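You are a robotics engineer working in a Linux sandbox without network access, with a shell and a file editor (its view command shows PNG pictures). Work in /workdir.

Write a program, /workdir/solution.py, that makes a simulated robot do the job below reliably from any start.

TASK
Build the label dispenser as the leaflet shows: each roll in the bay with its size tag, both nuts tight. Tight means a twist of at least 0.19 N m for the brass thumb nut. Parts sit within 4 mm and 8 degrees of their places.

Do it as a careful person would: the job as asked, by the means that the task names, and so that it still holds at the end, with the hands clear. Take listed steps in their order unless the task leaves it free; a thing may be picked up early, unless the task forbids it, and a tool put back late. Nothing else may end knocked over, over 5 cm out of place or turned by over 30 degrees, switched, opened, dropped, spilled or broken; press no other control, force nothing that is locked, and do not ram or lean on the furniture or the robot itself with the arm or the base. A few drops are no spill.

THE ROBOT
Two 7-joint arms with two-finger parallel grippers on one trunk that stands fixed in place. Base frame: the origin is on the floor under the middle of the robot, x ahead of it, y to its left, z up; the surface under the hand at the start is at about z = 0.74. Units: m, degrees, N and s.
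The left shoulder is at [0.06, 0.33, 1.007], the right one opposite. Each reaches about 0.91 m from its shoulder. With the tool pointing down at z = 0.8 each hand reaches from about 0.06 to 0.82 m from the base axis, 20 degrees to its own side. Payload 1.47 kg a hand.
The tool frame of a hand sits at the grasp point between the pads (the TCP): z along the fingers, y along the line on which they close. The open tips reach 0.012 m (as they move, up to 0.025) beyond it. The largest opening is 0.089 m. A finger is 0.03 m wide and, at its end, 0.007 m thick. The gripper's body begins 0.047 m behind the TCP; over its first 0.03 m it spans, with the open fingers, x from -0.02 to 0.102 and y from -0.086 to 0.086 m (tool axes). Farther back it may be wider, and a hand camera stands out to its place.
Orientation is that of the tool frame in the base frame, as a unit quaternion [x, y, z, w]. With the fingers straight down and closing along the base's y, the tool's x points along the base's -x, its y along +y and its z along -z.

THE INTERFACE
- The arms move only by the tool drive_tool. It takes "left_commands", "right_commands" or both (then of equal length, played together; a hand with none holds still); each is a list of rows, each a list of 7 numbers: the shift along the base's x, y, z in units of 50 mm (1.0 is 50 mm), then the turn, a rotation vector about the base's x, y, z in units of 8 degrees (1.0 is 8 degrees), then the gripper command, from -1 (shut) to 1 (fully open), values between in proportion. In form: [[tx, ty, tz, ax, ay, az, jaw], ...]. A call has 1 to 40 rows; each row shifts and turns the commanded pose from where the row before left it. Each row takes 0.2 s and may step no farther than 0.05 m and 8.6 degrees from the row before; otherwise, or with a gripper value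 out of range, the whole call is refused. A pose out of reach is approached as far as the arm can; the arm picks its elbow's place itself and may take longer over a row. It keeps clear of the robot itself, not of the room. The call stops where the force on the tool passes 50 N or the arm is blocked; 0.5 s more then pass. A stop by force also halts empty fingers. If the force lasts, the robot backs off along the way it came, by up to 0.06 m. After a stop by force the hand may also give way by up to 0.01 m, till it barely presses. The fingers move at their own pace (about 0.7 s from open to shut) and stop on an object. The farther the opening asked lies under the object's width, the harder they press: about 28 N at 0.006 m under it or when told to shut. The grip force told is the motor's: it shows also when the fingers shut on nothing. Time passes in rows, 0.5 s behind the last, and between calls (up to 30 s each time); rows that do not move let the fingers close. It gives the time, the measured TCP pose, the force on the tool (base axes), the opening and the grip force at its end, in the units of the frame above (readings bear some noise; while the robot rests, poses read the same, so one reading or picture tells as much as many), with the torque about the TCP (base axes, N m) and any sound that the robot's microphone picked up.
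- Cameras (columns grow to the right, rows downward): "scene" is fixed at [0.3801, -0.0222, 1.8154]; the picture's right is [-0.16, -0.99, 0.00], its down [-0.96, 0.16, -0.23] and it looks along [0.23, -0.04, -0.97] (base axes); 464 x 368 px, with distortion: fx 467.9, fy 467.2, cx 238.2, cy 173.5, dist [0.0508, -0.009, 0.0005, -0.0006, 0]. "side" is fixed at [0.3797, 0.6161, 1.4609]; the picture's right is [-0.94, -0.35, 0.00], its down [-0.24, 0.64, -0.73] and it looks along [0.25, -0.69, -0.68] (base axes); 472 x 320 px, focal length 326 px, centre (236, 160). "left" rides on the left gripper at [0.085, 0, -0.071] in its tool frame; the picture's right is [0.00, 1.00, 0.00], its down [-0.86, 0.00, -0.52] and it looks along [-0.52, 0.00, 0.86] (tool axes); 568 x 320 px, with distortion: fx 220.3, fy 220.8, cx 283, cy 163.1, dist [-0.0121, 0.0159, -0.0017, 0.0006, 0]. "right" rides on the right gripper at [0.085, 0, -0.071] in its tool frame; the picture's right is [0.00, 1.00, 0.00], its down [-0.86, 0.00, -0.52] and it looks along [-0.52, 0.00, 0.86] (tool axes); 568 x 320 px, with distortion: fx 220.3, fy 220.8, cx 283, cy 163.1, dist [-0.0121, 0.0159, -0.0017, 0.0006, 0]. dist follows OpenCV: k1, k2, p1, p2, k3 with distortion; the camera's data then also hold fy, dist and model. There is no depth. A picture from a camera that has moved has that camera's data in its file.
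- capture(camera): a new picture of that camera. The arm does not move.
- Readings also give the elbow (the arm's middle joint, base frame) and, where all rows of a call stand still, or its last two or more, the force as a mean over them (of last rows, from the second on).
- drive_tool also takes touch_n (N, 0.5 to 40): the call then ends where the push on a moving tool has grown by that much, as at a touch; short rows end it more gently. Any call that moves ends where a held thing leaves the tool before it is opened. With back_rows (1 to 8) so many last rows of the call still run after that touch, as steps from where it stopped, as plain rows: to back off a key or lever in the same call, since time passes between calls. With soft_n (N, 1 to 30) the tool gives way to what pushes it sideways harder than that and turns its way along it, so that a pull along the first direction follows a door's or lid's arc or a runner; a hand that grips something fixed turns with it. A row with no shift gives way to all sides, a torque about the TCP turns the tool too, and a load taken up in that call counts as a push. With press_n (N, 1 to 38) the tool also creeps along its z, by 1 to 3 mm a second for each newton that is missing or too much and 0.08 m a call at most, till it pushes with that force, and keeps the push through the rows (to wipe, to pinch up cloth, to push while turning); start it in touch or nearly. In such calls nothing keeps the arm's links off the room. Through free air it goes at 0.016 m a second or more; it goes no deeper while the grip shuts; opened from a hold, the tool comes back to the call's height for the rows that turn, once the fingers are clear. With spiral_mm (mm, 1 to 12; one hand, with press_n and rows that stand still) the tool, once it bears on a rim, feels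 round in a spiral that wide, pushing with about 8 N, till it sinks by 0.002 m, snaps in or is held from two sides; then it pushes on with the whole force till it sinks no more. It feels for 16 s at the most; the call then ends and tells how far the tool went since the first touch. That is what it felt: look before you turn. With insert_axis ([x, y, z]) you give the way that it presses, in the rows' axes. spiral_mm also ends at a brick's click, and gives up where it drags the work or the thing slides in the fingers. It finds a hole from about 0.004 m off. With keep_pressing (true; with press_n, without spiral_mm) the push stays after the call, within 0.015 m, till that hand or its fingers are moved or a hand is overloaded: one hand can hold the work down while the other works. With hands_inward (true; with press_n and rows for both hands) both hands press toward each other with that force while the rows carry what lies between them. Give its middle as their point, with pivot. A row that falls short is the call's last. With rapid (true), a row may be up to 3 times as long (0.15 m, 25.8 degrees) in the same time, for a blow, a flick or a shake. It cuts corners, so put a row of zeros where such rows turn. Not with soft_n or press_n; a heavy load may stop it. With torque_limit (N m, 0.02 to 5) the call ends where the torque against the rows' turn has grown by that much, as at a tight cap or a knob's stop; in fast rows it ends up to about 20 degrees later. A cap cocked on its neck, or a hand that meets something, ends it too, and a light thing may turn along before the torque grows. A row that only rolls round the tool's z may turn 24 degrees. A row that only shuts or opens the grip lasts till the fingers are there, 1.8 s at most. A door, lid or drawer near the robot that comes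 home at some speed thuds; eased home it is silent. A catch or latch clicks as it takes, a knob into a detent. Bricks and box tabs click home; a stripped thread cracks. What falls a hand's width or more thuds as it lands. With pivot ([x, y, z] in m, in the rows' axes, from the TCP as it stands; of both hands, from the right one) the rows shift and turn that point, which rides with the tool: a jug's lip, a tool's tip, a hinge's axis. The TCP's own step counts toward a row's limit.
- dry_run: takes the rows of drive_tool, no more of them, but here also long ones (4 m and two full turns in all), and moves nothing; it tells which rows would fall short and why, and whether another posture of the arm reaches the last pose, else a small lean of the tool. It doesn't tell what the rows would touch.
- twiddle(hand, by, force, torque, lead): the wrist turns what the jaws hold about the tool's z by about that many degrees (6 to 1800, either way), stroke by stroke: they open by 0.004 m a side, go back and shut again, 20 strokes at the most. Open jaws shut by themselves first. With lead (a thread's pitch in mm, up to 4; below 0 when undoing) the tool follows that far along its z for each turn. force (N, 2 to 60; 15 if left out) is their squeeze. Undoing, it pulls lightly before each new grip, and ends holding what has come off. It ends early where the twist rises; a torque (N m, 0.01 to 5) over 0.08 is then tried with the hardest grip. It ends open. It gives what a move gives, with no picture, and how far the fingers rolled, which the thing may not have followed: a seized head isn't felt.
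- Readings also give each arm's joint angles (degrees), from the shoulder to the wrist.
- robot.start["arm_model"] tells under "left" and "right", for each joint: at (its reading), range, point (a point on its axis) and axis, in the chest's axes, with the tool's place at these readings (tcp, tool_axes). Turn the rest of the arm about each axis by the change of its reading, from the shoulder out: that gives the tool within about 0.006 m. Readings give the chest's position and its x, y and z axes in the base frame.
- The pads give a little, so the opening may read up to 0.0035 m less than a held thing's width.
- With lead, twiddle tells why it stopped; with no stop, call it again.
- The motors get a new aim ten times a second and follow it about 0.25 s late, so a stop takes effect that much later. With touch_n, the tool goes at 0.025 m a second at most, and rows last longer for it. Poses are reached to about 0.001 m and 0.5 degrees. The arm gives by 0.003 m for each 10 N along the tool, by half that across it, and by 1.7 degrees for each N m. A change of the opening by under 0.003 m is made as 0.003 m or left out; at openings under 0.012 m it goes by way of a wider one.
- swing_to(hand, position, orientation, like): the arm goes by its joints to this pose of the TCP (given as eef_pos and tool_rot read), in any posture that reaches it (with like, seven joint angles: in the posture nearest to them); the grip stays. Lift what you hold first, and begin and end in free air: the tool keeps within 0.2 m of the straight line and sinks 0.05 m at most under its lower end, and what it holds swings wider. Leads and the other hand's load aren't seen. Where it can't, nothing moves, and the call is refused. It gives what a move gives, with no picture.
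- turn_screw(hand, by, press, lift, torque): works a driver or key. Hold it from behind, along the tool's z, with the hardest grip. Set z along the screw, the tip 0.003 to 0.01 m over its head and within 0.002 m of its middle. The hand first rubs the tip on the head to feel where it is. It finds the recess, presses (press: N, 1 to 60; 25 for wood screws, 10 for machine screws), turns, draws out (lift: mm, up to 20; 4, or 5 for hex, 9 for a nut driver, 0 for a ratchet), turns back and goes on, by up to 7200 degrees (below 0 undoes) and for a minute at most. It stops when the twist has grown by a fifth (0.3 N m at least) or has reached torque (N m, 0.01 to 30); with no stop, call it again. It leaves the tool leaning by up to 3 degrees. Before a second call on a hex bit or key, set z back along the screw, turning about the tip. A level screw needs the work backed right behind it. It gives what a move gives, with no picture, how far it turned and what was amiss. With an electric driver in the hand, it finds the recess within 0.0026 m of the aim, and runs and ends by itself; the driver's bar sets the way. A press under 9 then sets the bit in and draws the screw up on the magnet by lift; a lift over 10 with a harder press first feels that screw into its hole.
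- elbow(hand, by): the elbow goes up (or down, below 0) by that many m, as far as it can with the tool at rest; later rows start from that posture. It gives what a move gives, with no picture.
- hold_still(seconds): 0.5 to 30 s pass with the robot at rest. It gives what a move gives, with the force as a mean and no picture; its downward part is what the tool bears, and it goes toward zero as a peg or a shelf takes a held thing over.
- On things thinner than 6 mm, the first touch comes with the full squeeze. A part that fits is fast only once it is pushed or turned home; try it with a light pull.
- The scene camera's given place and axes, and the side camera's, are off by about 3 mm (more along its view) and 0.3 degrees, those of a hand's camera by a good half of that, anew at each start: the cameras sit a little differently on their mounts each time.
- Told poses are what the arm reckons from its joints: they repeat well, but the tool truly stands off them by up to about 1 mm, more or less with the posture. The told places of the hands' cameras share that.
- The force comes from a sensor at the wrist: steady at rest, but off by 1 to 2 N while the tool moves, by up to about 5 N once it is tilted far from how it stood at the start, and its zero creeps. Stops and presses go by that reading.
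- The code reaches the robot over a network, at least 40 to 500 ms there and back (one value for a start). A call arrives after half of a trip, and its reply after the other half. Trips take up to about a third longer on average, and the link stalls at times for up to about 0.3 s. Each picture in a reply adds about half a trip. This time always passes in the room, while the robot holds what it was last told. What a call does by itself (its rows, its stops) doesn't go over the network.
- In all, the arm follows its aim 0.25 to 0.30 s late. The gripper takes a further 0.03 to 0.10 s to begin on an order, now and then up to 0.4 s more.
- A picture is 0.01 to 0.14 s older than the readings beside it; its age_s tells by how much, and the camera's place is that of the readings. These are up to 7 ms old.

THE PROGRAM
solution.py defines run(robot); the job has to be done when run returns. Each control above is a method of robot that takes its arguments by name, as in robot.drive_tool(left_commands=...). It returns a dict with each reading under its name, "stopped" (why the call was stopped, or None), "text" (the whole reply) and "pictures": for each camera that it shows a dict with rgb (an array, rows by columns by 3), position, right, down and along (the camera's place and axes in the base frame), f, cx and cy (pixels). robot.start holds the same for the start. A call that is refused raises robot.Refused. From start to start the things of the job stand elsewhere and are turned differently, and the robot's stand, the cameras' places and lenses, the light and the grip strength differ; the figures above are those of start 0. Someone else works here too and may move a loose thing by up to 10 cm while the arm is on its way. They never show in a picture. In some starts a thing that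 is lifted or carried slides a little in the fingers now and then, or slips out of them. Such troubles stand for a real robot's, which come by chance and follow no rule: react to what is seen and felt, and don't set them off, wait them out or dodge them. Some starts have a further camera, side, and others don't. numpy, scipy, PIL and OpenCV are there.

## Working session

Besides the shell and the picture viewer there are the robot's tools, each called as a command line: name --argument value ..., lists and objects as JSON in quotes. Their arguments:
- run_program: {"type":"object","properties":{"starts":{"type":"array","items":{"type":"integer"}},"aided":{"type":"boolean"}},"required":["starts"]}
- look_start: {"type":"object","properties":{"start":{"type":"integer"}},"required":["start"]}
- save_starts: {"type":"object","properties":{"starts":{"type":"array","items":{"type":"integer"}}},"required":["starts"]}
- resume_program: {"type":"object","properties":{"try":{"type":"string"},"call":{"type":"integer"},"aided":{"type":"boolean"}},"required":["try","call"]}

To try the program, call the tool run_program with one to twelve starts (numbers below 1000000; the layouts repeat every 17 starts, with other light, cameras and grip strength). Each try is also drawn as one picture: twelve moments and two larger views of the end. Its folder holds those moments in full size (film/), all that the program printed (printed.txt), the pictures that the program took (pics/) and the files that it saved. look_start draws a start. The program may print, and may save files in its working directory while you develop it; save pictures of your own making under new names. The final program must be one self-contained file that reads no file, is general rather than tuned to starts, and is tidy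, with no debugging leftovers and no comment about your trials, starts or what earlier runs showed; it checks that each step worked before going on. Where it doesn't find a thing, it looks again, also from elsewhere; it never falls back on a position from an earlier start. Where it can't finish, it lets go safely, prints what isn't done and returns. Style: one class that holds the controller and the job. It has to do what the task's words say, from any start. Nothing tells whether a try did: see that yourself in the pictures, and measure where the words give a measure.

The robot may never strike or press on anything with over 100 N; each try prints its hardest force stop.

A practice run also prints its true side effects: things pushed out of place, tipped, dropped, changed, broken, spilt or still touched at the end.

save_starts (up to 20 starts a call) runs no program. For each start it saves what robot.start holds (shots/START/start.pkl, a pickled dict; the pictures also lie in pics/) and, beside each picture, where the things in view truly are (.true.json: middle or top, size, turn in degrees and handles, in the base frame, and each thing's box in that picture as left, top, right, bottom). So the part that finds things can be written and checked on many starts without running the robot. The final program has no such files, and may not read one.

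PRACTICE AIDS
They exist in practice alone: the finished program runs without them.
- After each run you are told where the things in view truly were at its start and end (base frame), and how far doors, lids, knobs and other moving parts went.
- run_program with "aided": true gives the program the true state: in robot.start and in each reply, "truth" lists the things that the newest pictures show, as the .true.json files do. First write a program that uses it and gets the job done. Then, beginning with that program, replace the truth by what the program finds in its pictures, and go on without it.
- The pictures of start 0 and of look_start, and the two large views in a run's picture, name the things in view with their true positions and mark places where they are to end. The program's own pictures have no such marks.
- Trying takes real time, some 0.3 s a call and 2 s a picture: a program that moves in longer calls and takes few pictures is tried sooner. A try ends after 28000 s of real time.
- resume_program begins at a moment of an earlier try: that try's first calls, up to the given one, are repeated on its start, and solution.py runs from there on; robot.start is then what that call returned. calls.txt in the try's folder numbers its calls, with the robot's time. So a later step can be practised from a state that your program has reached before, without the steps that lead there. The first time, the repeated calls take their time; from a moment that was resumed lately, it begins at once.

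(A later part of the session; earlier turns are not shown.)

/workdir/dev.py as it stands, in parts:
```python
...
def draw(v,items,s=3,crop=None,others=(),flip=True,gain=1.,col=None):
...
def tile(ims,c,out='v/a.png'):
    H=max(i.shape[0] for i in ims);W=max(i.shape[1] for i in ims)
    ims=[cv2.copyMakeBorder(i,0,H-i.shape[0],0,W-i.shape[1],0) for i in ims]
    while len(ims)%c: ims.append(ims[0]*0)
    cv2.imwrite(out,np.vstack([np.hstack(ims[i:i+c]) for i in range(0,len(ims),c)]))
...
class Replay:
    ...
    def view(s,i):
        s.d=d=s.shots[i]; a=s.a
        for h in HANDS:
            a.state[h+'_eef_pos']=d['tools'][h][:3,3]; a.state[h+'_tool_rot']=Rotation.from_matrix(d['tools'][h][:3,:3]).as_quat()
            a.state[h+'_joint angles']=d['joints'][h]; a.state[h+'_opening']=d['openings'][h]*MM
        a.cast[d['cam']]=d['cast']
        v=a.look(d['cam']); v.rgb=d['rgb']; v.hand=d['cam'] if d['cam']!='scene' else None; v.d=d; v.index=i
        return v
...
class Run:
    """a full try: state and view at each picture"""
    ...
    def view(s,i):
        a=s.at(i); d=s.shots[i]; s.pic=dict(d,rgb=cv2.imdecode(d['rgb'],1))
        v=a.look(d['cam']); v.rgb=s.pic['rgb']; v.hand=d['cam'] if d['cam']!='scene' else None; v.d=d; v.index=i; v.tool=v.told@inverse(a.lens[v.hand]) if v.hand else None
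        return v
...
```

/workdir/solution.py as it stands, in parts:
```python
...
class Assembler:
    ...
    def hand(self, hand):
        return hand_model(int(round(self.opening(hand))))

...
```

run_program --starts '[103,105,106,108,109,110,111,112,113,114,116,117]'

```text
start 103: the program ran to its end; ended at 2356 s after 1073 calls; force stops 0; side effects: none; picture: runs/019_start103/film.png
truly, at the start (base frame, m): dispenser base middle [0.6, -0.15, 0.762], turned -90.0 degrees; notched cheek middle [0.485, -0.35, 0.775], turned -90.0 degrees; notched cheek middle [0.485, -0.395, 0.775], turned -90.0 degrees; roll divider middle [0.635, -0.35, 0.775], turned -90.0 degrees; roll divider middle [0.635, -0.395, 0.775], turned -90.0 degrees; roll divider middle [0.635, -0.44, 0.775], turned -90.0 degrees; bed roller middle [0.56, -0.495, 0.764], turned 0.0 degrees; bed roller middle [0.56, -0.545, 0.764], turned 0.0 degrees; small size roll middle [0.57, 0.2, 0.78], turned -90.0 degrees; small size tag middle [0.485, 0.113, 0.764], turned -90.0 degrees; medium size roll middle [0.675, 0.09, 0.786], turned -90.0 degrees; medium size tag middle [0.485, 0.241, 0.764], turned -90.0 degrees; large size roll middle [0.57, 0.09, 0.784], turned -90.0 degrees; large size tag middle [0.485, 0.049, 0.764], turned -90.0 degrees; extra large size roll middle [0.675, 0.2, 0.782], turned -90.0 degrees; extra large size tag middle [0.485, 0.177, 0.764], turned -90.0 degrees
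truly, at the end (base frame, m): dispenser base middle [0.6, -0.15, 0.762], turned -90.0 degrees; notched cheek middle [0.485, -0.35, 0.775], turned -90.0 degrees; notched cheek middle [0.611, -0.214, 0.76], turned 6.0 degrees; roll divider middle [0.635, -0.35, 0.775], turned -90.0 degrees; roll divider middle [0.635, -0.395, 0.775], turned -90.0 degrees; roll divider middle [0.635, -0.44, 0.775], turned -90.0 degrees; bed roller middle [0.56, -0.495, 0.764], turned 0.0 degrees; bed roller middle [0.56, -0.545, 0.764], turned 0.0 degrees; small size roll middle [0.57, 0.2, 0.78], turned -90.0 degrees; small size tag middle [0.485, 0.113, 0.764], turned -90.0 degrees; medium size roll middle [0.675, 0.09, 0.786], turned -90.0 degrees; medium size tag middle [0.485, 0.241, 0.764], turned -90.0 degrees; large size roll middle [0.57, 0.09, 0.784], turned -90.0 degrees; large size tag middle [0.485, 0.049, 0.764], turned -90.0 degrees; extra large size roll middle [0.675, 0.2, 0.782], turned -90.0 degrees; extra large size tag middle [0.485, 0.177, 0.764], turned -90.0 degrees
Setback: stopped (right hand): the held thing left the tool; the commanded pose is now the measured one.
Setback: the cheek is nowhere to be seen.
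Setback: the cheek is nowhere to be seen.
Setback: the cheek is nowhere to be seen.
Setback: the cheek is nowhere to be seen.
Setback: the cheek is nowhere to be seen.
Setback: no hand can get at the cheek.
Setback: the cheek is nowhere to be seen.
Not done: cheek, cheek, roller, roller, divider, divider, divider, silver strip, red strip, nut, nut, XL tag, L tag, M tag, S tag, XL roll, L roll, M roll, S roll.

start 105: the program ran to its end; ended at 1520 s after 829 calls; force stops 0; side effects: none; picture: runs/019_start105/film.png
truly, at the start (base frame, m): dispenser base middle [0.5, -0.05, 0.762], turned -90.0 degrees; notched cheek middle [0.385, -0.25, 0.775], turned -90.0 degrees; notched cheek middle [0.385, -0.295, 0.775], turned -90.0 degrees; roll divider middle [0.535, -0.25, 0.775], turned -90.0 degrees; roll divider middle [0.535, -0.295, 0.775], turned -90.0 degrees; roll divider middle [0.535, -0.34, 0.775], turned -90.0 degrees; bed roller middle [0.46, -0.395, 0.764], turned 0.0 degrees; bed roller middle [0.46, -0.445, 0.764], turned 0.0 degrees; small size roll middle [0.47, 0.3, 0.78], turned -90.0 degrees; small size tag middle [0.385, 0.213, 0.764], turned -90.0 degrees; medium size roll middle [0.575, 0.19, 0.786], turned -90.0 degrees; medium size tag middle [0.385, 0.341, 0.764], turned -90.0 degrees; large size roll middle [0.47, 0.19, 0.784], turned -90.0 degrees; large size tag middle [0.385, 0.149, 0.764], turned -90.0 degrees; extra large size roll middle [0.575, 0.3, 0.782], turned -90.0 degrees; extra large size tag middle [0.385, 0.277, 0.764], turned -90.0 degrees
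truly, at the end (base frame, m): dispenser base middle [0.5, -0.05, 0.762], turned -90.0 degrees; notched cheek middle [0.533, 0.084, 0.775], turned -90.0 degrees; notched cheek middle [0.533, -0.184, 0.775], turned -90.0 degrees; roll divider middle [0.533, 0.018, 0.775], turned -90.0 degrees; roll divider middle [0.533, -0.117, 0.775], turned -90.0 degrees; roll divider middle [0.533, -0.05, 0.775], turned -90.0 degrees; bed roller middle [0.558, -0.05, 0.77], turned 90.0 degrees; bed roller middle [0.508, -0.05, 0.77], turned 90.0 degrees; small size roll middle [0.533, 0.05, 0.801], turned -90.0 degrees; small size tag middle [0.414, 0.051, 0.764], turned -90.0 degrees; medium size roll middle [0.533, -0.017, 0.808], turned -90.0 degrees; medium size tag middle [0.413, -0.017, 0.764], turned -90.0 degrees; large size roll middle [0.533, -0.084, 0.806], turned -90.0 degrees; large size tag middle [0.414, -0.084, 0.764], turned -90.0 degrees; extra large size roll middle [0.533, -0.15, 0.803], turned -90.0 degrees; extra large size tag middle [0.414, -0.151, 0.764], turned -90.0 degrees
Setback: the nut is not tight yet.
The dispenser is built.

start 106: the program ran to its end; ended at 1517 s after 815 calls; force stops 0; side effects: none; picture: runs/019_start106/film.png
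truly, at the start (base frame, m): dispenser base middle [0.6, 0.0, 0.762], turned -90.0 degrees; notched cheek middle [0.463, -0.203, 0.775], turned -90.0 degrees; notched cheek middle [0.463, -0.248, 0.775], turned -90.0 degrees; roll divider middle [0.613, -0.203, 0.775], turned -90.0 degrees; roll divider middle [0.613, -0.248, 0.775], turned -90.0 degrees; roll divider middle [0.613, -0.293, 0.775], turned -90.0 degrees; bed roller middle [0.538, -0.348, 0.764], turned 0.0 degrees; bed roller middle [0.539, -0.398, 0.764], turned 0.0 degrees; small size roll middle [0.57, 0.35, 0.78], turned -90.0 degrees; small size tag middle [0.485, 0.263, 0.764], turned -90.0 degrees; medium size roll middle [0.675, 0.24, 0.786], turned -90.0 degrees; medium size tag middle [0.485, 0.391, 0.764], turned -90.0 degrees; large size roll middle [0.57, 0.24, 0.784], turned -90.0 degrees; large size tag middle [0.485, 0.199, 0.764], turned -90.0 degrees; extra large size roll middle [0.676, 0.331, 0.782], turned 87.0 degrees; extra large size tag middle [0.485, 0.327, 0.764], turned -90.0 degrees
truly, at the end (base frame, m): dispenser base middle [0.6, 0.0, 0.762], turned -90.0 degrees; notched cheek middle [0.634, -0.134, 0.775], turned -90.0 degrees; notched cheek middle [0.634, 0.134, 0.775], turned -90.0 degrees; roll divider middle [0.633, 0.067, 0.775], turned -90.0 degrees; roll divider middle [0.634, -0.067, 0.775], turned -90.0 degrees; roll divider middle [0.634, 0.0, 0.775], turned -90.0 degrees; bed roller middle [0.658, -0.001, 0.77], turned 90.0 degrees; bed roller middle [0.609, 0.0, 0.77], turned 90.0 degrees; small size roll middle [0.634, 0.1, 0.801], turned -90.0 degrees; small size tag middle [0.514, 0.101, 0.764], turned -90.0 degrees; medium size roll middle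 [0.634, 0.033, 0.808], turned -90.0 degrees; medium size tag middle [0.514, 0.034, 0.764], turned -90.0 degrees; large size roll middle [0.634, -0.033, 0.806], turned -90.0 degrees; large size tag middle [0.514, -0.033, 0.764], turned -90.0 degrees; extra large size roll middle [0.634, -0.102, 0.803], turned -90.0 degrees; extra large size tag middle [0.514, -0.101, 0.764], turned -90.0 degrees
The dispenser is built.

start 108: the program ran to its end; ended at 2049 s after 1115 calls; force stops 0; side effects: none; picture: runs/019_start108/film.png
truly, at the start (base frame, m): dispenser base middle [0.55, 0.0, 0.762], turned -90.0 degrees; notched cheek middle [0.435, -0.2, 0.775], turned -90.0 degrees; notched cheek middle [0.435, -0.245, 0.775], turned -90.0 degrees; roll divider middle [0.585, -0.2, 0.775], turned -90.0 degrees; roll divider middle [0.585, -0.245, 0.775], turned -90.0 degrees; roll divider middle [0.585, -0.29, 0.775], turned -90.0 degrees; bed roller middle [0.51, -0.345, 0.764], turned 0.0 degrees; bed roller middle [0.51, -0.395, 0.764], turned 0.0 degrees; small size roll middle [0.52, 0.35, 0.78], turned -90.0 degrees; small size tag middle [0.435, 0.263, 0.764], turned -90.0 degrees; medium size roll middle [0.625, 0.24, 0.786], turned -90.0 degrees; medium size tag middle [0.435, 0.391, 0.764], turned -90.0 degrees; large size roll middle [0.52, 0.24, 0.784], turned -90.0 degrees; large size tag middle [0.435, 0.199, 0.764], turned -90.0 degrees; extra large size roll middle [0.625, 0.35, 0.782], turned -90.0 degrees; extra large size tag middle [0.435, 0.327, 0.764], turned -90.0 degrees
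truly, at the end (base frame, m): dispenser base middle [0.55, 0.0, 0.762], turned -90.0 degrees; notched cheek middle [0.583, 0.134, 0.775], turned -90.0 degrees; notched cheek middle [0.583, -0.134, 0.775], turned -90.0 degrees; roll divider middle [0.583, 0.067, 0.775], turned -90.0 degrees; roll divider middle [0.583, -0.067, 0.775], turned -90.0 degrees; roll divider middle [0.583, 0.0, 0.775], turned -90.0 degrees; bed roller middle [0.558, -0.001, 0.77], turned 90.0 degrees; bed roller middle [0.607, -0.001, 0.77], turned 90.0 degrees; small size roll middle [0.583, 0.1, 0.801], turned -90.0 degrees; small size tag middle [0.464, 0.101, 0.764], turned -90.0 degrees; medium size roll middle [0.583, 0.033, 0.808], turned -90.0 degrees; medium size tag middle [0.464, 0.033, 0.764], turned -90.0 degrees; large size roll middle [0.583, -0.035, 0.806], turned -90.0 degrees; large size tag middle [0.464, -0.034, 0.764], turned -90.0 degrees; extra large size roll middle [0.583, -0.102, 0.803], turned -90.0 degrees; extra large size tag middle [0.464, -0.101, 0.764], turned -90.0 degrees
Setback: stopped in row 4 (right hand): the held thing left the tool; the commanded pose is now the measured one.
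Setback: the divider does not go into its seat.
Setback: the divider does not go into its seat.
Setback: the fingers miss the divider.
Setback: the fingers miss the divider.
Setback: stopped in row 4 (right hand): the held thing left the tool; the commanded pose is now the measured one.
Setback: stopped in row 7 (left hand): the held thing left the tool; the commanded pose is now the measured one.
The dispenser is built.

start 109: the program ran to its end; ended at 1963 s after 937 calls; force stops 0; side effects: none; picture: runs/019_start109/film.png
truly, at the start (base frame, m): dispenser base middle [0.6, 0.0, 0.762], turned -90.0 degrees; notched cheek middle [0.485, -0.2, 0.775], turned -90.0 degrees; notched cheek middle [0.485, -0.245, 0.775], turned -90.0 degrees; roll divider middle [0.635, -0.2, 0.775], turned -90.0 degrees; roll divider middle [0.635, -0.245, 0.775], turned -90.0 degrees; roll divider middle [0.635, -0.29, 0.775], turned -90.0 degrees; bed roller middle [0.56, -0.345, 0.764], turned 0.0 degrees; bed roller middle [0.56, -0.395, 0.764], turned 0.0 degrees; small size roll middle [0.57, 0.35, 0.78], turned -90.0 degrees; small size tag middle [0.485, 0.263, 0.764], turned -90.0 degrees; medium size roll middle [0.675, 0.24, 0.786], turned -90.0 degrees; medium size tag middle [0.485, 0.391, 0.764], turned -90.0 degrees; large size roll middle [0.57, 0.24, 0.784], turned -90.0 degrees; large size tag middle [0.485, 0.199, 0.764], turned -90.0 degrees; extra large size roll middle [0.675, 0.35, 0.782], turned -90.0 degrees; extra large size tag middle [0.485, 0.327, 0.764], turned -90.0 degrees
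truly, at the end (base frame, m): dispenser base middle [0.6, 0.0, 0.762], turned -90.0 degrees; notched cheek middle [0.633, 0.134, 0.775], turned -90.0 degrees; notched cheek middle [0.633, -0.134, 0.775], turned -90.0 degrees; roll divider middle [0.633, 0.067, 0.775], turned -90.0 degrees; roll divider middle [0.633, -0.067, 0.775], turned -90.0 degrees; roll divider middle [0.632, 0.0, 0.775], turned -90.0 degrees; bed roller middle [0.658, -0.002, 0.77], turned 90.0 degrees; bed roller middle [0.609, 0.0, 0.77], turned 90.0 degrees; small size roll middle [0.633, 0.1, 0.801], turned -90.0 degrees; small size tag middle [0.514, 0.101, 0.764], turned -90.0 degrees; medium size roll middle [0.633, 0.034, 0.808], turned -90.0 degrees; medium size tag middle [0.514, 0.033, 0.764], turned -90.0 degrees; large size roll middle [0.633, -0.034, 0.806], turned -90.0 degrees; large size tag middle [0.514, -0.033, 0.764], turned -90.0 degrees; extra large size roll middle [0.633, -0.101, 0.803], turned -90.0 degrees; extra large size tag middle [0.513, -0.101, 0.764], turned -90.0 degrees
Setback: the nut is not tight yet.
Setback: the S roll does not go into its seat.
The dispenser is built.

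start 110: the program ran to its end; ended at 1662 s after 866 calls; force stops 0; side effects: none; picture: runs/019_start110/film.png
truly, at the start (base frame, m): dispenser base middle [0.55, -0.1, 0.762], turned -90.0 degrees; notched cheek middle [0.435, -0.3, 0.775], turned -90.0 degrees; notched cheek middle [0.435, -0.345, 0.775], turned -90.0 degrees; roll divider middle [0.585, -0.3, 0.775], turned -90.0 degrees; roll divider middle [0.585, -0.345, 0.775], turned -90.0 degrees; roll divider middle [0.585, -0.39, 0.775], turned -90.0 degrees; bed roller middle [0.51, -0.445, 0.764], turned 0.0 degrees; bed roller middle [0.51, -0.495, 0.764], turned 0.0 degrees; small size roll middle [0.52, 0.25, 0.78], turned -90.0 degrees; small size tag middle [0.435, 0.163, 0.764], turned -90.0 degrees; medium size roll middle [0.625, 0.14, 0.786], turned -90.0 degrees; medium size tag middle [0.435, 0.291, 0.764], turned -90.0 degrees; large size roll middle [0.52, 0.14, 0.784], turned -90.0 degrees; large size tag middle [0.435, 0.099, 0.764], turned -90.0 degrees; extra large size roll middle [0.625, 0.25, 0.782], turned -90.0 degrees; extra large size tag middle [0.435, 0.227, 0.764], turned -90.0 degrees
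truly, at the end (base frame, m): dispenser base middle [0.55, -0.1, 0.762], turned -90.0 degrees; notched cheek middle [0.583, -0.234, 0.775], turned -90.0 degrees; notched cheek middle [0.582, 0.034, 0.775], turned -90.0 degrees; roll divider middle [0.583, -0.033, 0.775], turned -90.0 degrees; roll divider middle [0.583, -0.099, 0.775], turned -90.0 degrees; roll divider middle [0.583, -0.167, 0.775], turned -90.0 degrees; bed roller middle [0.607, -0.101, 0.77], turned 90.0 degrees; bed roller middle [0.558, -0.1, 0.77], turned 90.0 degrees; small size roll middle [0.582, 0.001, 0.801], turned -90.0 degrees; small size tag middle [0.464, 0.0, 0.764], turned -90.0 degrees; medium size roll middle [0.582, -0.066, 0.808], turned -90.0 degrees; medium size tag middle [0.464, -0.066, 0.764], turned -90.0 degrees; large size roll middle [0.583, -0.133, 0.806], turned -90.0 degrees; large size tag middle [0.464, -0.133, 0.764], turned -90.0 degrees; extra large size roll middle [0.583, -0.201, 0.803], turned -90.0 degrees; extra large size tag middle [0.464, -0.2, 0.764], turned -90.0 degrees
Setback: the nut is not tight yet.
The dispenser is built.

start 111: the program ran to its end; ended at 1847 s after 997 calls; force stops 0; side effects: none; picture: runs/019_start111/film.png
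truly, at the start (base frame, m): dispenser base middle [0.65, -0.1, 0.762], turned -90.0 degrees; notched cheek middle [0.535, -0.3, 0.775], turned -90.0 degrees; notched cheek middle [0.535, -0.345, 0.775], turned -90.0 degrees; roll divider middle [0.685, -0.3, 0.775], turned -90.0 degrees; roll divider middle [0.685, -0.345, 0.775], turned -90.0 degrees; roll divider middle [0.685, -0.39, 0.775], turned -90.0 degrees; bed roller middle [0.61, -0.445, 0.764], turned 0.0 degrees; bed roller middle [0.61, -0.495, 0.764], turned 0.0 degrees; small size roll middle [0.62, 0.25, 0.78], turned -90.0 degrees; small size tag middle [0.535, 0.163, 0.764], turned -90.0 degrees; medium size roll middle [0.725, 0.14, 0.786], turned -90.0 degrees; medium size tag middle [0.535, 0.291, 0.764], turned -90.0 degrees; large size roll middle [0.62, 0.14, 0.784], turned -90.0 degrees; large size tag middle [0.535, 0.099, 0.764], turned -90.0 degrees; extra large size roll middle [0.725, 0.25, 0.782], turned -90.0 degrees; extra large size tag middle [0.535, 0.227, 0.764], turned -90.0 degrees
truly, at the end (base frame, m): dispenser base middle [0.65, -0.1, 0.762], turned -90.0 degrees; notched cheek middle [0.683, -0.234, 0.775], turned -90.0 degrees; notched cheek middle [0.683, 0.034, 0.775], turned -90.0 degrees; roll divider middle [0.683, -0.033, 0.775], turned -90.0 degrees; roll divider middle [0.684, -0.1, 0.775], turned -90.0 degrees; roll divider middle [0.684, -0.167, 0.775], turned -90.0 degrees; bed roller middle [0.658, -0.1, 0.77], turned 90.0 degrees; bed roller middle [0.708, -0.101, 0.77], turned 90.0 degrees; small size roll middle [0.683, 0.0, 0.801], turned -90.0 degrees; small size tag middle [0.564, 0.0, 0.764], turned -90.0 degrees; medium size roll middle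 [0.683, -0.067, 0.808], turned -90.0 degrees; medium size tag middle [0.564, -0.066, 0.764], turned -90.0 degrees; large size roll middle [0.683, -0.133, 0.806], turned -90.0 degrees; large size tag middle [0.564, -0.134, 0.764], turned -90.0 degrees; extra large size roll middle [0.683, -0.201, 0.803], turned -90.0 degrees; extra large size tag middle [0.564, -0.201, 0.764], turned -90.0 degrees
Setback: the red strip does not go into its seat.
Setback: stopped in row 7 (right hand): the held thing left the tool; the commanded pose is now the measured one.
Setback: the XL roll has been moved.
Setback: the M roll has been moved.
Setback: the M roll has been moved.
Setback: the M roll has been moved.
Setback: the M roll has been moved.
Setback: the M roll has been moved.
The dispenser is built.

start 112: the program did not end by itself; ended at 61 s after 41 calls; force stops 0; side effects: none; picture: runs/019_start112/film.png
truly, at the start (base frame, m): dispenser base middle [0.5, 0.0, 0.762], turned -90.0 degrees; notched cheek middle [0.385, -0.2, 0.775], turned -90.0 degrees; notched cheek middle [0.385, -0.245, 0.775], turned -90.0 degrees; roll divider middle [0.535, -0.2, 0.775], turned -90.0 degrees; roll divider middle [0.535, -0.245, 0.775], turned -90.0 degrees; roll divider middle [0.535, -0.29, 0.775], turned -90.0 degrees; bed roller middle [0.46, -0.345, 0.764], turned 0.0 degrees; bed roller middle [0.46, -0.395, 0.764], turned 0.0 degrees; small size roll middle [0.47, 0.35, 0.78], turned -90.0 degrees; small size tag middle [0.385, 0.263, 0.764], turned -90.0 degrees; medium size roll middle [0.575, 0.24, 0.786], turned -90.0 degrees; medium size tag middle [0.385, 0.391, 0.764], turned -90.0 degrees; large size roll middle [0.47,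 0.24, 0.784], turned -90.0 degrees; large size tag middle [0.385, 0.199, 0.764], turned -90.0 degrees; extra large size roll middle [0.575, 0.35, 0.782], turned -90.0 degrees; extra large size tag middle [0.385, 0.327, 0.764], turned -90.0 degrees
truly, at the end (base frame, m): dispenser base middle [0.5, 0.0, 0.762], turned -90.0 degrees; notched cheek middle [0.385, -0.2, 0.775], turned -90.0 degrees; notched cheek middle [0.385, -0.245, 0.775], turned -90.0 degrees; roll divider middle [0.535, -0.2, 0.775], turned -90.0 degrees; roll divider middle [0.535, -0.245, 0.775], turned -90.0 degrees; roll divider middle [0.535, -0.29, 0.775], turned -90.0 degrees; bed roller middle [0.46, -0.345, 0.764], turned 0.0 degrees; bed roller middle [0.46, -0.395, 0.764], turned 0.0 degrees; small size roll middle [0.47, 0.35, 0.78], turned -90.0 degrees; small size tag middle [0.385, 0.263, 0.764], turned -90.0 degrees; medium size roll middle [0.575, 0.24, 0.786], turned -90.0 degrees; medium size tag middle [0.385, 0.391, 0.764], turned -90.0 degrees; large size roll middle [0.47, 0.24, 0.784], turned -90.0 degrees; large size tag middle [0.385, 0.199, 0.764], turned -90.0 degrees; extra large size roll middle [0.575, 0.35, 0.782], turned -90.0 degrees; extra large size tag middle [0.385, 0.327, 0.764], turned -90.0 degrees

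start 113: the program ran to its end; ended at 553 s after 379 calls; force stops 0; side effects: none; picture: runs/019_start113/film.png
truly, at the start (base frame, m): dispenser base middle [0.6, 0.0, 0.762], turned -90.0 degrees; notched cheek middle [0.485, -0.2, 0.775], turned -90.0 degrees; notched cheek middle [0.485, -0.245, 0.775], turned -90.0 degrees; roll divider middle [0.635, -0.2, 0.775], turned -90.0 degrees; roll divider middle [0.635, -0.245, 0.775], turned -90.0 degrees; roll divider middle [0.635, -0.29, 0.775], turned -90.0 degrees; bed roller middle [0.56, -0.345, 0.764], turned 0.0 degrees; bed roller middle [0.56, -0.395, 0.764], turned 0.0 degrees; small size roll middle [0.57, 0.35, 0.78], turned -90.0 degrees; small size tag middle [0.485, 0.263, 0.764], turned -90.0 degrees; medium size roll middle [0.694, 0.436, 0.783], turned 83.0 degrees; medium size tag middle [0.485, 0.391, 0.764], turned -90.0 degrees; large size roll middle [0.57, 0.24, 0.784], turned -90.0 degrees; large size tag middle [0.485, 0.199, 0.764], turned -90.0 degrees; extra large size roll middle [0.675, 0.35, 0.782], turned -90.0 degrees; extra large size tag middle [0.485, 0.327, 0.764], turned -90.0 degrees
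truly, at the end (base frame, m): dispenser base middle [0.6, 0.0, 0.762], turned -90.0 degrees; notched cheek middle [0.633, -0.134, 0.775], turned -90.0 degrees; notched cheek middle [0.633, 0.134, 0.775], turned -90.0 degrees; roll divider middle [0.634, 0.067, 0.775], turned -90.0 degrees; roll divider middle [0.634, -0.067, 0.775], turned -90.0 degrees; roll divider middle [0.633, 0.0, 0.775], turned -90.0 degrees; bed roller middle [0.609, 0.0, 0.77], turned 90.0 degrees; bed roller middle [0.657, 0.0, 0.77], turned 90.0 degrees; small size roll middle [0.57, 0.35, 0.78], turned -90.0 degrees; small size tag middle [0.485, 0.263, 0.764], turned -90.0 degrees; medium size roll middle [0.694, 0.436, 0.783], turned 83.0 degrees; medium size tag middle [0.485, 0.391, 0.764], turned -90.0 degrees; large size roll middle [0.57, 0.24, 0.784], turned -90.0 degrees; large size tag middle [0.485, 0.199, 0.764], turned -90.0 degrees; extra large size roll middle [0.675, 0.35, 0.782], turned -90.0 degrees; extra large size tag middle [0.485, 0.327, 0.764], turned -90.0 degrees
Setback: no hand can get at the red strip.
Setback: no hand can get at the red strip.
Setback: no hand can get at the red strip.
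Setback: no hand can get at the red strip.
Setback: no hand can get at the red strip.
Setback: no hand can get at the red strip.
Setback: no hand can get at the red strip.
Setback: no hand can get at the red strip.
Not done: red strip, nut, nut, XL tag, L tag, M tag, S tag, XL roll, L roll, M roll, S roll.

start 114: the program ran to its end; ended at 1621 s after 757 calls; force stops 0; side effects: none; picture: runs/019_start114/film.png
truly, at the start (base frame, m): dispenser base middle [0.65, 0.0, 0.762], turned -90.0 degrees; notched cheek middle [0.535, -0.2, 0.775], turned -90.0 degrees; notched cheek middle [0.535, -0.245, 0.775], turned -90.0 degrees; roll divider middle [0.685, -0.2, 0.775], turned -90.0 degrees; roll divider middle [0.685, -0.245, 0.775], turned -90.0 degrees; roll divider middle [0.685, -0.29, 0.775], turned -90.0 degrees; bed roller middle [0.61, -0.345, 0.764], turned 0.0 degrees; bed roller middle [0.61, -0.395, 0.764], turned 0.0 degrees; small size roll middle [0.62, 0.35, 0.78], turned -90.0 degrees; small size tag middle [0.535, 0.263, 0.764], turned -90.0 degrees; medium size roll middle [0.725, 0.24, 0.786], turned -90.0 degrees; medium size tag middle [0.535, 0.391, 0.764], turned -90.0 degrees; large size roll middle [0.454, 0.271, 0.784], turned 161.0 degrees; large size tag middle [0.535, 0.199, 0.764], turned -90.0 degrees; extra large size roll middle [0.725, 0.35, 0.782], turned -90.0 degrees; extra large size tag middle [0.535, 0.327, 0.764], turned -90.0 degrees
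truly, at the end (base frame, m): dispenser base middle [0.65, 0.0, 0.762], turned -90.0 degrees; notched cheek middle [0.683, 0.134, 0.775], turned -90.0 degrees; notched cheek middle [0.683, -0.134, 0.775], turned -90.0 degrees; roll divider middle [0.683, 0.067, 0.775], turned -90.0 degrees; roll divider middle [0.683, -0.067, 0.775], turned -90.0 degrees; roll divider middle [0.684, 0.0, 0.775], turned -90.0 degrees; bed roller middle [0.659, -0.002, 0.77], turned 90.0 degrees; bed roller middle [0.708, 0.0, 0.77], turned 90.0 degrees; small size roll middle [0.683, 0.1, 0.801], turned -90.0 degrees; small size tag middle [0.564, 0.101, 0.764], turned -90.0 degrees; medium size roll middle [0.683, 0.032, 0.808], turned -90.0 degrees; medium size tag middle [0.564, 0.034, 0.764], turned -90.0 degrees; large size roll middle [0.683, -0.033, 0.806], turned -90.0 degrees; large size tag middle [0.564, -0.034, 0.764], turned -90.0 degrees; extra large size roll middle [0.683, -0.101, 0.803], turned -90.0 degrees; extra large size tag middle [0.564, -0.1, 0.764], turned -90.0 degrees
The dispenser is built.

start 116: the program ran to its end; ended at 1714 s after 829 calls; force stops 0; side effects: none; picture: runs/019_start116/film.png
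truly, at the start (base frame, m): dispenser base middle [0.55, 0.0, 0.762], turned -90.0 degrees; notched cheek middle [0.435, -0.2, 0.775], turned -90.0 degrees; notched cheek middle [0.435, -0.245, 0.775], turned -90.0 degrees; roll divider middle [0.585, -0.2, 0.775], turned -90.0 degrees; roll divider middle [0.585, -0.245, 0.775], turned -90.0 degrees; roll divider middle [0.585, -0.29, 0.775], turned -90.0 degrees; bed roller middle [0.51, -0.345, 0.764], turned 0.0 degrees; bed roller middle [0.51, -0.395, 0.764], turned 0.0 degrees; small size roll middle [0.52, 0.35, 0.78], turned -90.0 degrees; small size tag middle [0.435, 0.263, 0.764], turned -90.0 degrees; medium size roll middle [0.578, 0.211, 0.787], turned -64.0 degrees; medium size tag middle [0.435, 0.391, 0.764], turned -90.0 degrees; large size roll middle [0.357, 0.216, 0.784], turned -5.0 degrees; large size tag middle [0.435, 0.199, 0.764], turned -90.0 degrees; extra large size roll middle [0.625, 0.35, 0.782], turned -90.0 degrees; extra large size tag middle [0.435, 0.327, 0.764], turned -90.0 degrees
truly, at the end (base frame, m): dispenser base middle [0.55, 0.0, 0.762], turned -90.0 degrees; notched cheek middle [0.583, 0.134, 0.775], turned -90.0 degrees; notched cheek middle [0.583, -0.134, 0.775], turned -90.0 degrees; roll divider middle [0.582, 0.067, 0.775], turned -90.0 degrees; roll divider middle [0.582, -0.067, 0.775], turned -90.0 degrees; roll divider middle [0.582, 0.0, 0.775], turned -90.0 degrees; bed roller middle [0.558, 0.0, 0.77], turned 90.0 degrees; bed roller middle [0.608, -0.001, 0.77], turned 90.0 degrees; small size roll middle [0.583, 0.101, 0.801], turned -90.0 degrees; small size tag middle [0.464, 0.101, 0.764], turned -90.0 degrees; medium size roll middle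 [0.583, 0.033, 0.808], turned -90.0 degrees; medium size tag middle [0.464, 0.033, 0.764], turned -90.0 degrees; large size roll middle [0.583, -0.033, 0.806], turned -90.0 degrees; large size tag middle [0.464, -0.033, 0.764], turned -90.0 degrees; extra large size roll middle [0.583, -0.101, 0.803], turned -90.0 degrees; extra large size tag middle [0.464, -0.1, 0.764], turned -90.0 degrees
Setback: the left hand finds no place to look from.
Setback: the nut is not tight yet.
The dispenser is built.

start 117: the program ran to its end; ended at 1803 s after 821 calls; force stops 0; side effects: none; picture: runs/019_start117/film.png
truly, at the start (base frame, m): dispenser base middle [0.5, -0.1, 0.762], turned -90.0 degrees; notched cheek middle [0.385, -0.3, 0.775], turned -90.0 degrees; notched cheek middle [0.385, -0.345, 0.775], turned -90.0 degrees; roll divider middle [0.535, -0.3, 0.775], turned -90.0 degrees; roll divider middle [0.535, -0.345, 0.775], turned -90.0 degrees; roll divider middle [0.535, -0.39, 0.775], turned -90.0 degrees; bed roller middle [0.46, -0.445, 0.764], turned 0.0 degrees; bed roller middle [0.46, -0.495, 0.764], turned 0.0 degrees; small size roll middle [0.473, 0.272, 0.78], turned 78.0 degrees; small size tag middle [0.385, 0.163, 0.764], turned -90.0 degrees; medium size roll middle [0.575, 0.14, 0.786], turned -90.0 degrees; medium size tag middle [0.385, 0.291, 0.764], turned -90.0 degrees; large size roll middle [0.31, 0.333, 0.782], turned -80.0 degrees; large size tag middle [0.385, 0.099, 0.764], turned -90.0 degrees; extra large size roll middle [0.575, 0.25, 0.782], turned -90.0 degrees; extra large size tag middle [0.385, 0.227, 0.764], turned -90.0 degrees
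truly, at the end (base frame, m): dispenser base middle [0.5, -0.1, 0.762], turned -90.0 degrees; notched cheek middle [0.533, -0.234, 0.775], turned -90.0 degrees; notched cheek middle [0.533, 0.034, 0.775], turned -90.0 degrees; roll divider middle [0.533, -0.033, 0.775], turned -90.0 degrees; roll divider middle [0.533, -0.167, 0.775], turned -90.0 degrees; roll divider middle [0.533, -0.1, 0.775], turned -90.0 degrees; bed roller middle [0.558, -0.101, 0.77], turned 90.0 degrees; bed roller middle [0.508, -0.101, 0.77], turned 90.0 degrees; small size roll middle [0.533, 0.001, 0.801], turned -90.0 degrees; small size tag middle [0.414, 0.0, 0.764], turned -90.0 degrees; medium size roll middle [0.533, -0.066, 0.808], turned -90.0 degrees; medium size tag middle [0.414, -0.066, 0.764], turned -90.0 degrees; large size roll middle [0.533, -0.133, 0.806], turned -90.0 degrees; large size tag middle [0.414, -0.133, 0.764], turned -90.0 degrees; extra large size roll middle [0.533, -0.201, 0.803], turned -90.0 degrees; extra large size tag middle [0.414, -0.201, 0.764], turned -90.0 degrees
The dispenser is built.
```

```bash
cd /workdir
cp solution.py sol_019.py; cat runs/019_start112/printed.txt | tail; tail -3 runs/019_start112/log.txt | cut -c1-200; tail -3 runs/019_start112/calls.txt; ls runs/019_start112; free -g; cat /sys/fs/cgroup/memory.max /sys/fs/cgroup/memory.events 2>/dev/null; grep -h 'end wall' runs/019*/log.txt; grep -A12 '===== 7' runs/019_start113/log.txt | cut -c25-170
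```

```text
c19   p7   t  34 cpu   5 base [499.7   0.8 739.9] 0.01 [(array([0.7, 0.7, 0.8]), '[0.6 0.8 0.5] mm [ 0.2 -0.1  0. ] deg'), (array([-0.7, -0.7, -0.8]), '[-0.4  1.4 -3.2] mm [ 0.   0.1 -0. ] deg')]
39 58.5 s swing_to
40 60.5 s swing_to
41 60.6 s capture
calls.txt
film
film.png
log.txt
pics
printed.txt
solution.py
               total        used        free      shared  buff/cache   available
Mem:               3           0           3           0           0           3
Swap:              0           0           0
c1073 p419 t2356 cpu 592 end wall 2758
c829  p182 t1520 cpu 104 end wall 2175
c815  p178 t1517 cpu 105 end wall 2179
c1115 p232 t2048 cpu 140 end wall 2923
c937  p205 t1963 cpu 112 end wall 2790
c866  p183 t1662 cpu 136 end wall 2428
c997  p217 t1847 cpu 133 end wall 2507
c379  p95  t 553 cpu  81 end wall 797
c757  p168 t1621 cpu 100 end wall 2245
c829  p178 t1714 cpu 104 end wall 2399
c821  p179 t1803 cpu 145 end wall 2470
 ===== 7 silver strip
   locate silver strip e0.81 c0.62 s1.4 [409.5   0.3 758.2] axis [-0.2 -0.  10. ] moved 4.5
   plan silver strip right 3.1 tilt 15/14 30 24 
   picked w18.0 hover e0.96 c0.90 s0.4 [ 0.2  0.  -0. ] mm [ 0.  -0.5  0. ] deg
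   hold 1.5 [ 0.3 -0.9 -0.5] mm [-0.  -0.  -0.2] deg
    lower short 2.4 F [-1.2 -1.1  3.7]
   sits True e0.93 c0.93 s1.2 [0.5 0.5 1.6] mm [ 0.1 -0.3 -0.1] deg
 ===== 8 red strip
   locate red strip e0.80 c0.99 s1.4 [459.5   0.4 757.8] axis [ 0. -0. 10.] moved 1.9
   SETBACK <run_path>.Setback: no hand can get at the red strip | e0.80 c0.99 s1.4
 ===== 8 red strip
   locate red strip e0.74 c0.99 s1.4 [459.5   0.5 758.3] axis [-0.2  0.  10. ] moved 3.5
   SETBACK <run_path>.Setback: no hand can get at the red strip | e0.74 c0.99 s1.4
```

```bash
cd /workdir && sed -n 2,24p runs/019_start103/log.txt | cut -c1-10,24-170; echo; grep -h -B2 'left the tool' runs/019_start1{08,11}/log.txt | grep -v SETBACK | cut -c1-10,24-200 | sed 's/the held thing left the tool; the comman//' | grep -v '^--'; grep -n -B3 -A1 '^7[0-9] ' runs/019_start103/calls.txt | head -0; ls runs/019_start103/pics | sed -n 35,50p
```

```text
c43   p17 3 survey done 19
c43   p17 3 ===== 0 cheek
c47   p19 4   locate cheek e0.83 c0.78 s1.2 [ 485.  -395.5  775.3] axis [-0.  0. 10.] moved 0.6
c51   p21 4   locate cheek e0.82 c0.60 s1.2 [ 484.6 -350.6  775.5] axis [-0.  0. 10.] moved 4.0
c55   p23 5   locate roller e0.80 c0.48 s6.9 [ 560.1 -495.8  764.3] axis [-10.   0.   0.] moved 1.2
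c55   p23 5   plan cheek right 0.5 tilt 0/0 16 16 
c63   p24 5   picked w4.0 hover e0.94 c0.54 s0.5 [-0.  -0.1 -0. ] mm [-0. -0.  0.] deg
c65   p24 6      stop swing_to right stopped (right hand): the held thing left the tool; the commanded pose z160.0 F [ 0.  -0.4 -0.2] T [0.05, 0.01, -0.02] w
c65   p24 6   SETBACK <run_path>.Setback: stopped (right hand): the held thing left the tool; the commanded pose is now the measured one | e0.94 c0.54 s0.5
c66   p24 6 ===== 0 cheek
c71   p26 6   locate cheek e0.30 c0.28 s0.9 [ 610.  -239.1  767.6] axis [ 0.1  0.1 10. ] moved 14.7
c71   p26 6   search cheek False False
c81   p29 8   search cheek False False
c109  p41 2   search cheek False False
c113  p43 2   locate cheek e0.25 c0.27 s1.1 [ 611.7 -233.4  764.9] axis [-0.1  0.  10. ] moved 6.1
c113  p43 5   search cheek False False
c123  p46 9   search cheek False False
c153  p58 6   search cheek False False
c159  p60 6   locate cheek e0.22 c0.19 s1.0 [ 612.6 -236.8  762.1] axis [ 0.2  0.3 10. ] moved 13.8
c159  p60 3   search cheek False False
c167  p63 3   search cheek False False
c198  p75 7   search cheek False False
c204  p77 7   locate cheek e0.24 c0.28 s1.0 [ 610.5 -238.7  763.3] axis [ 0.3  0.2 10. ] moved 9.1

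c113  p33 0   plan roller right 0.5 tilt 0/0 28 28 
c123  p34 1   picked w15.6 hover e0.83 c0.70 s2.7 [-0.  -0.8  0.9] mm [0.  0.  0.2] deg
c125  p34 1      stop drive_tool right stopped in row 4 (right hand): the held thing left the tool; the comma z152.8 F [-0.3 -0.4 -0.3] T [0.07, -0.04, 0.0] w0.0
c479  p97 5   plan divider right 0.3 tilt 0/0 16 16 
c487  p98 5   picked w3.9 hover e0.96 c0.91 s0.3 [-0. -0.  0.] mm [ 0.  0. -0.] deg
c488  p98 5      stop drive_tool right stopped in row 4 (right hand): the held thing left the tool; the comma z179.6 F [-0.1 -0.3 -0.6] T [0.05, -0.02, -0.02] w0.0
c615  p1274   locate nut e0.66 c0.92 s1.1 [371.8 311.6 756.2] axis [-0.3  0.3 10. ] moved 1.3
c615  p1276   plan nut left 0.1 tilt 0/0 38 38 
c623  p1286      stop drive_tool left stopped in row 7 (left hand):  z69.0 F [-0.1  0.8 -0.1] T [-0.11, -0.02, 0.01] w0.0
c620  p1388   locate L tag e0.83 c0.85 s1.1 [535.1  99.1 763.7] axis [ 0.1  0.2 10. ] moved 1.1
c620  p1388   plan L tag right 0.5 tilt 0/0 15 15 
c632  p1398      stop drive_tool right stopped in row 7 (right hand): the held thing left the tool; the comma z78.9 F [ 0.4 -0.5  1.3] T [0.07, 0.04, 0.04] w0.0
044_left.json
044_left.png
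046_left.json
046_left.png
051_right.json
051_right.png
054_right.json
054_right.png
058_right.json
058_right.png
060_right.json
060_right.png
062_right.json
062_right.png
065_right.json
065_right.png
```

```bash
cd /workdir && export OMP_NUM_THREADS=1 OPENBLAS_NUM_THREADS=1 && cat > t46.py <<'E'
from dev import *
ims=[]
for run,idx,c in (('019_start103',(24,25),(.611,-.214,.76)),('019_start108',(34,35,98,99),None),('019_start111',(139,140),None)):
    R=Run(run)
    for i in idx:
        v=R.view(i); im=draw(v,[],1.6); h,w=im.shape[:2]; ims.append(im[int(h*.12):int(h*.95),int(w*.24):int(w*.76)])
tile(ims,4)
E
python t46.py; awk '/left the tool/{c=7} c-->0' runs/019_start108/log.txt runs/019_start111/log.txt | grep -v 'left the tool' | grep -E 'locate|search|plan' | cut -c1-10,24-150
```

```text
c131  p36 1   locate roller e0.69 c0.61 s6.9 [ 506.9 -396.7  765.1] axis [10.  0. -0.] moved 4.1
c131  p36 1   plan roller right 0.5 tilt 0/0 28 28 
c495  p1005   locate divider e0.55 c0.68 s1.0 [ 586.  -243.8  764.6] axis [-0.1  0.2 10. ] moved 2.4
c495  p1005   plan divider right 0.3 tilt 0/0 16 16 
c633  p1308   locate nut e0.66 c0.95 s1.1 [370.9 311.4 755.8] axis [-0.5  0.3 10. ] moved 9.1
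c633  p1300   plan nut left 0.1 tilt 0/0 38 38 
c640  p1419   locate L tag e0.70 c0.83 s1.1 [535.6 102.1 763. ] axis [-0.2  0.  10. ] moved 3.5
c640  p1419   plan L tag right 0.5 tilt 0/0 15 15 
```

View /workdir/v/a.png

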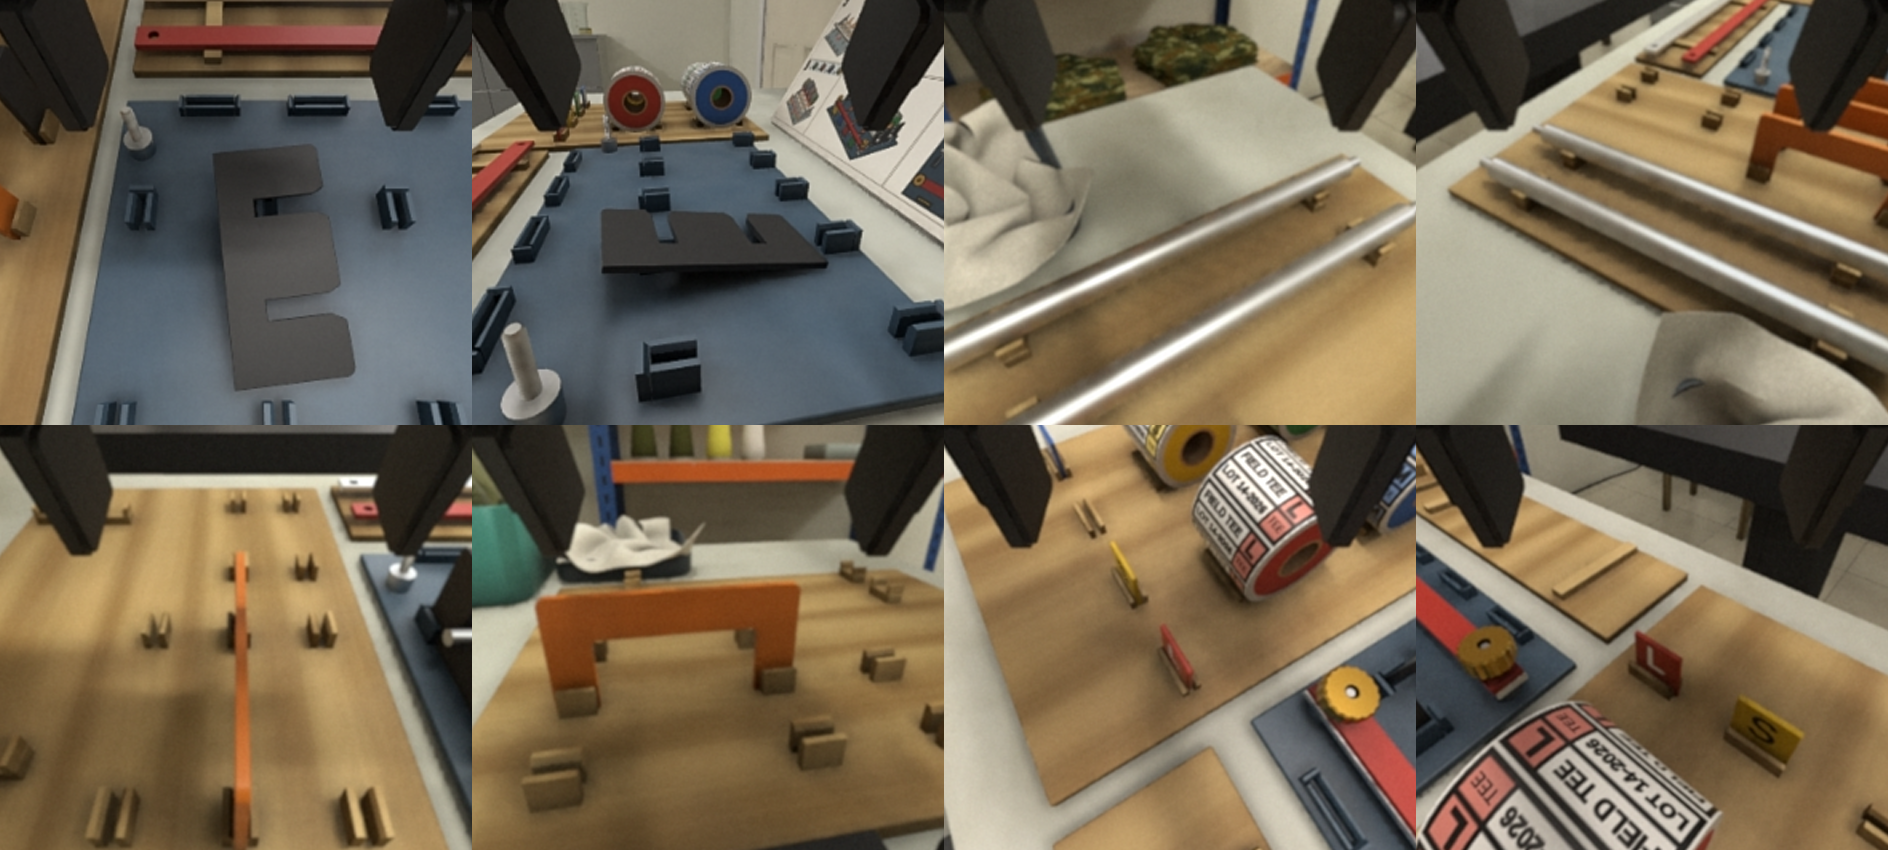

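```bash
cd /workdir && f(){ cut -c1-10,24-${1:-150} | sed 's/stopped in row//; s/the force on the tool changed by as[a-z ]*/FORCE /; s/<run_path>.Setback://'; }; grep -B9 'not tight yet' runs/019_start105/log.txt | f; grep -B9 'not tight yet' runs/019_start110/log.txt | grep -E 'stop|rolled' | f; echo; grep -B16 'S roll does not' runs/019_start109/log.txt | grep -v 'stop d' | tail -9 | f; grep -B26 'red strip does not' runs/019_start111/log.txt | grep -v 'stop d' | head -9 | f; echo; grep -B2 -A1 'has been moved' runs/019_start111/log.txt | grep -v '====' | head -8 | f;  grep -B3 'no place to look' runs/019_start116/log.txt | f
```

```text
c378  p85 7    lower short 2.3 F [-1.9  1.7  4.3]
c382  p87 7   sits True e0.82 c0.83 s1.1 [-0.   0.2 -0.2] mm [ 1.8 -0.2 -0. ] deg
c391  p87 7      stop twiddle left None z66.5 F [-0.2  0.  -0.2] T [-0.02, -0.03, -0.01] w38.1
c391  p87 7          ['fingers rolled: 1080.0']
c392  p87 8      stop twiddle left None z65.2 F [0.2 0.3 0.1] T [-0.06, 0.03, -0.01] w38.1
c392  p87 8          ['fingers rolled: 950.0']
c393  p87 8      stop twiddle left the twist at the wrist rose to the torque asked for z64.8 F [ 0.1  0.4 -0.2] T [-0.08, 0.03, -0.01] w3
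c393  p87 8          ['fingers rolled: 155.0']
c404  p89 8   sits True e0.82 c0.90 s1.1 [-0.7 -0.2  0.3] mm [-1.4 -1.   0. ] deg
c404  p89 8   SETBACK  the nut is not tight yet | e0.82 c0.90 s1.1
c501  p1055      stop twiddle right None z66.3 F [ 0.1 -0.5  0.4] T [0.09, 0.02, 0.01] w38.1
c501  p1055          ['fingers rolled: 1050.0']
c502  p1055      stop twiddle right None z63.7 F [0.2 0.1 0.6] T [0.0, 0.03, 0.0] w38.1
c502  p1055          ['fingers rolled: 900.0']
c503  p1055      stop twiddle right the twist at the wrist rose to the torque asked for z63.2 F [ 0.  -0.2  0.3] T [0.04, 0.0, 0.0] w38.1
c503  p1055          ['fingers rolled: 226.0']

c842  p1825    lower short 35.8 F [0.1 0.1 0.2]
c845  p1845   hold 0.4 [-0.2 -0.3 -0. ] mm [ 0. -0. -0.] deg
c848  p1845    lower short 35.4 F [ 1.1 -0.3 -0.2]
c851  p1866   hold 0.2 [0.  0.1 0.1] mm [-0. -0. -0.] deg
c858  p1866    lower short 35.9 F [-1.1  0.5  0.6]
c861  p1886   hold 0.5 [-0.2 -0.4 -0.1] mm [-0. -0. -0.] deg
c865  p1886    lower short 35.5 F [-0.8  0.3  0.6]
c869  p1886    lower short 12.0 F [-0.4 -0.1  0.3]
c871  p1886   SETBACK  the S roll does not go into its seat | e0.75 c0.81 s0.8
c338  p83 3   plan red strip right 0.3 tilt 0/0 30 30 
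c348  p84 3   picked w18.0 hover e0.97 c0.99 s0.4 [ 0.3 -0.1  0.2] mm [-0. -0. -0.] deg
c356  p86 4   hold 2.5 [-0.7  2.  -0.7] mm [ 0.   0.1 -0.1] deg
c361  p88 4   hold 1.0 [ 0.4  0.8 -0.1] mm [-0.  -0.1  0. ] deg
c364  p88 4    lower short 17.5 F [-0.6  0.   1.5]
c367  p90 5   hold 0.9 [ 0.1 -0.4  0.2] mm [-0.  -0.2  0. ] deg
c373  p90 5    lower short 17.6 F [-0.6 -1.   1.7]
c376  p92 5   hold 2.0 [ 0.2  1.4 -0.2] mm [-0.  -0.2 -0.1] deg
c383  p92 5    lower short 17.2 F [-0.3 -0.2  1.4]

c766  p1657   locate XL roll e0.73 c0.50 s1.4 [494.2 167.7 782.1] axis [ 0.  10.   0.2] moved 140.5
c766  p1657   plan XL roll right 0.7 tilt 0/0 80 80 
c772  p1667   SETBACK  the XL roll has been moved | e0.73 c0.96 s0.8
--
c847  p1822   locate M roll e0.72 c0.50 s1.4 [725.3 140.2 786.4] axis [-0.  10.  -0.1] moved 151.1
c847  p1822   plan M roll left 1.5 tilt 0/14 88 88 
c850  p1833   SETBACK  the M roll has been moved | e0.65 c0.84 s0.8
c859  p1853   locate M roll e0.69 c0.50 s1.4 [725.2 140.1 786.3] axis [-0.1 10.  -0.1] moved 0.5
c424  p93 9      stop twiddle left the twist at the wrist rose to the torque asked for z60.9 F [1.4 0.  0.4] T [0.01, 0.22, 0.0] w38.0
c424  p93 9          ['fingers rolled: 10.0']
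c427  p93 9      stop drive_tool left  4 (left hand): the torque grew by the amount asked; the z60.9 F [ 0.7 -1.3  0.7] T [
c429  p93 9   SETBACK  the left hand finds no place to look from | e0.84 c0.73 s1.1
```

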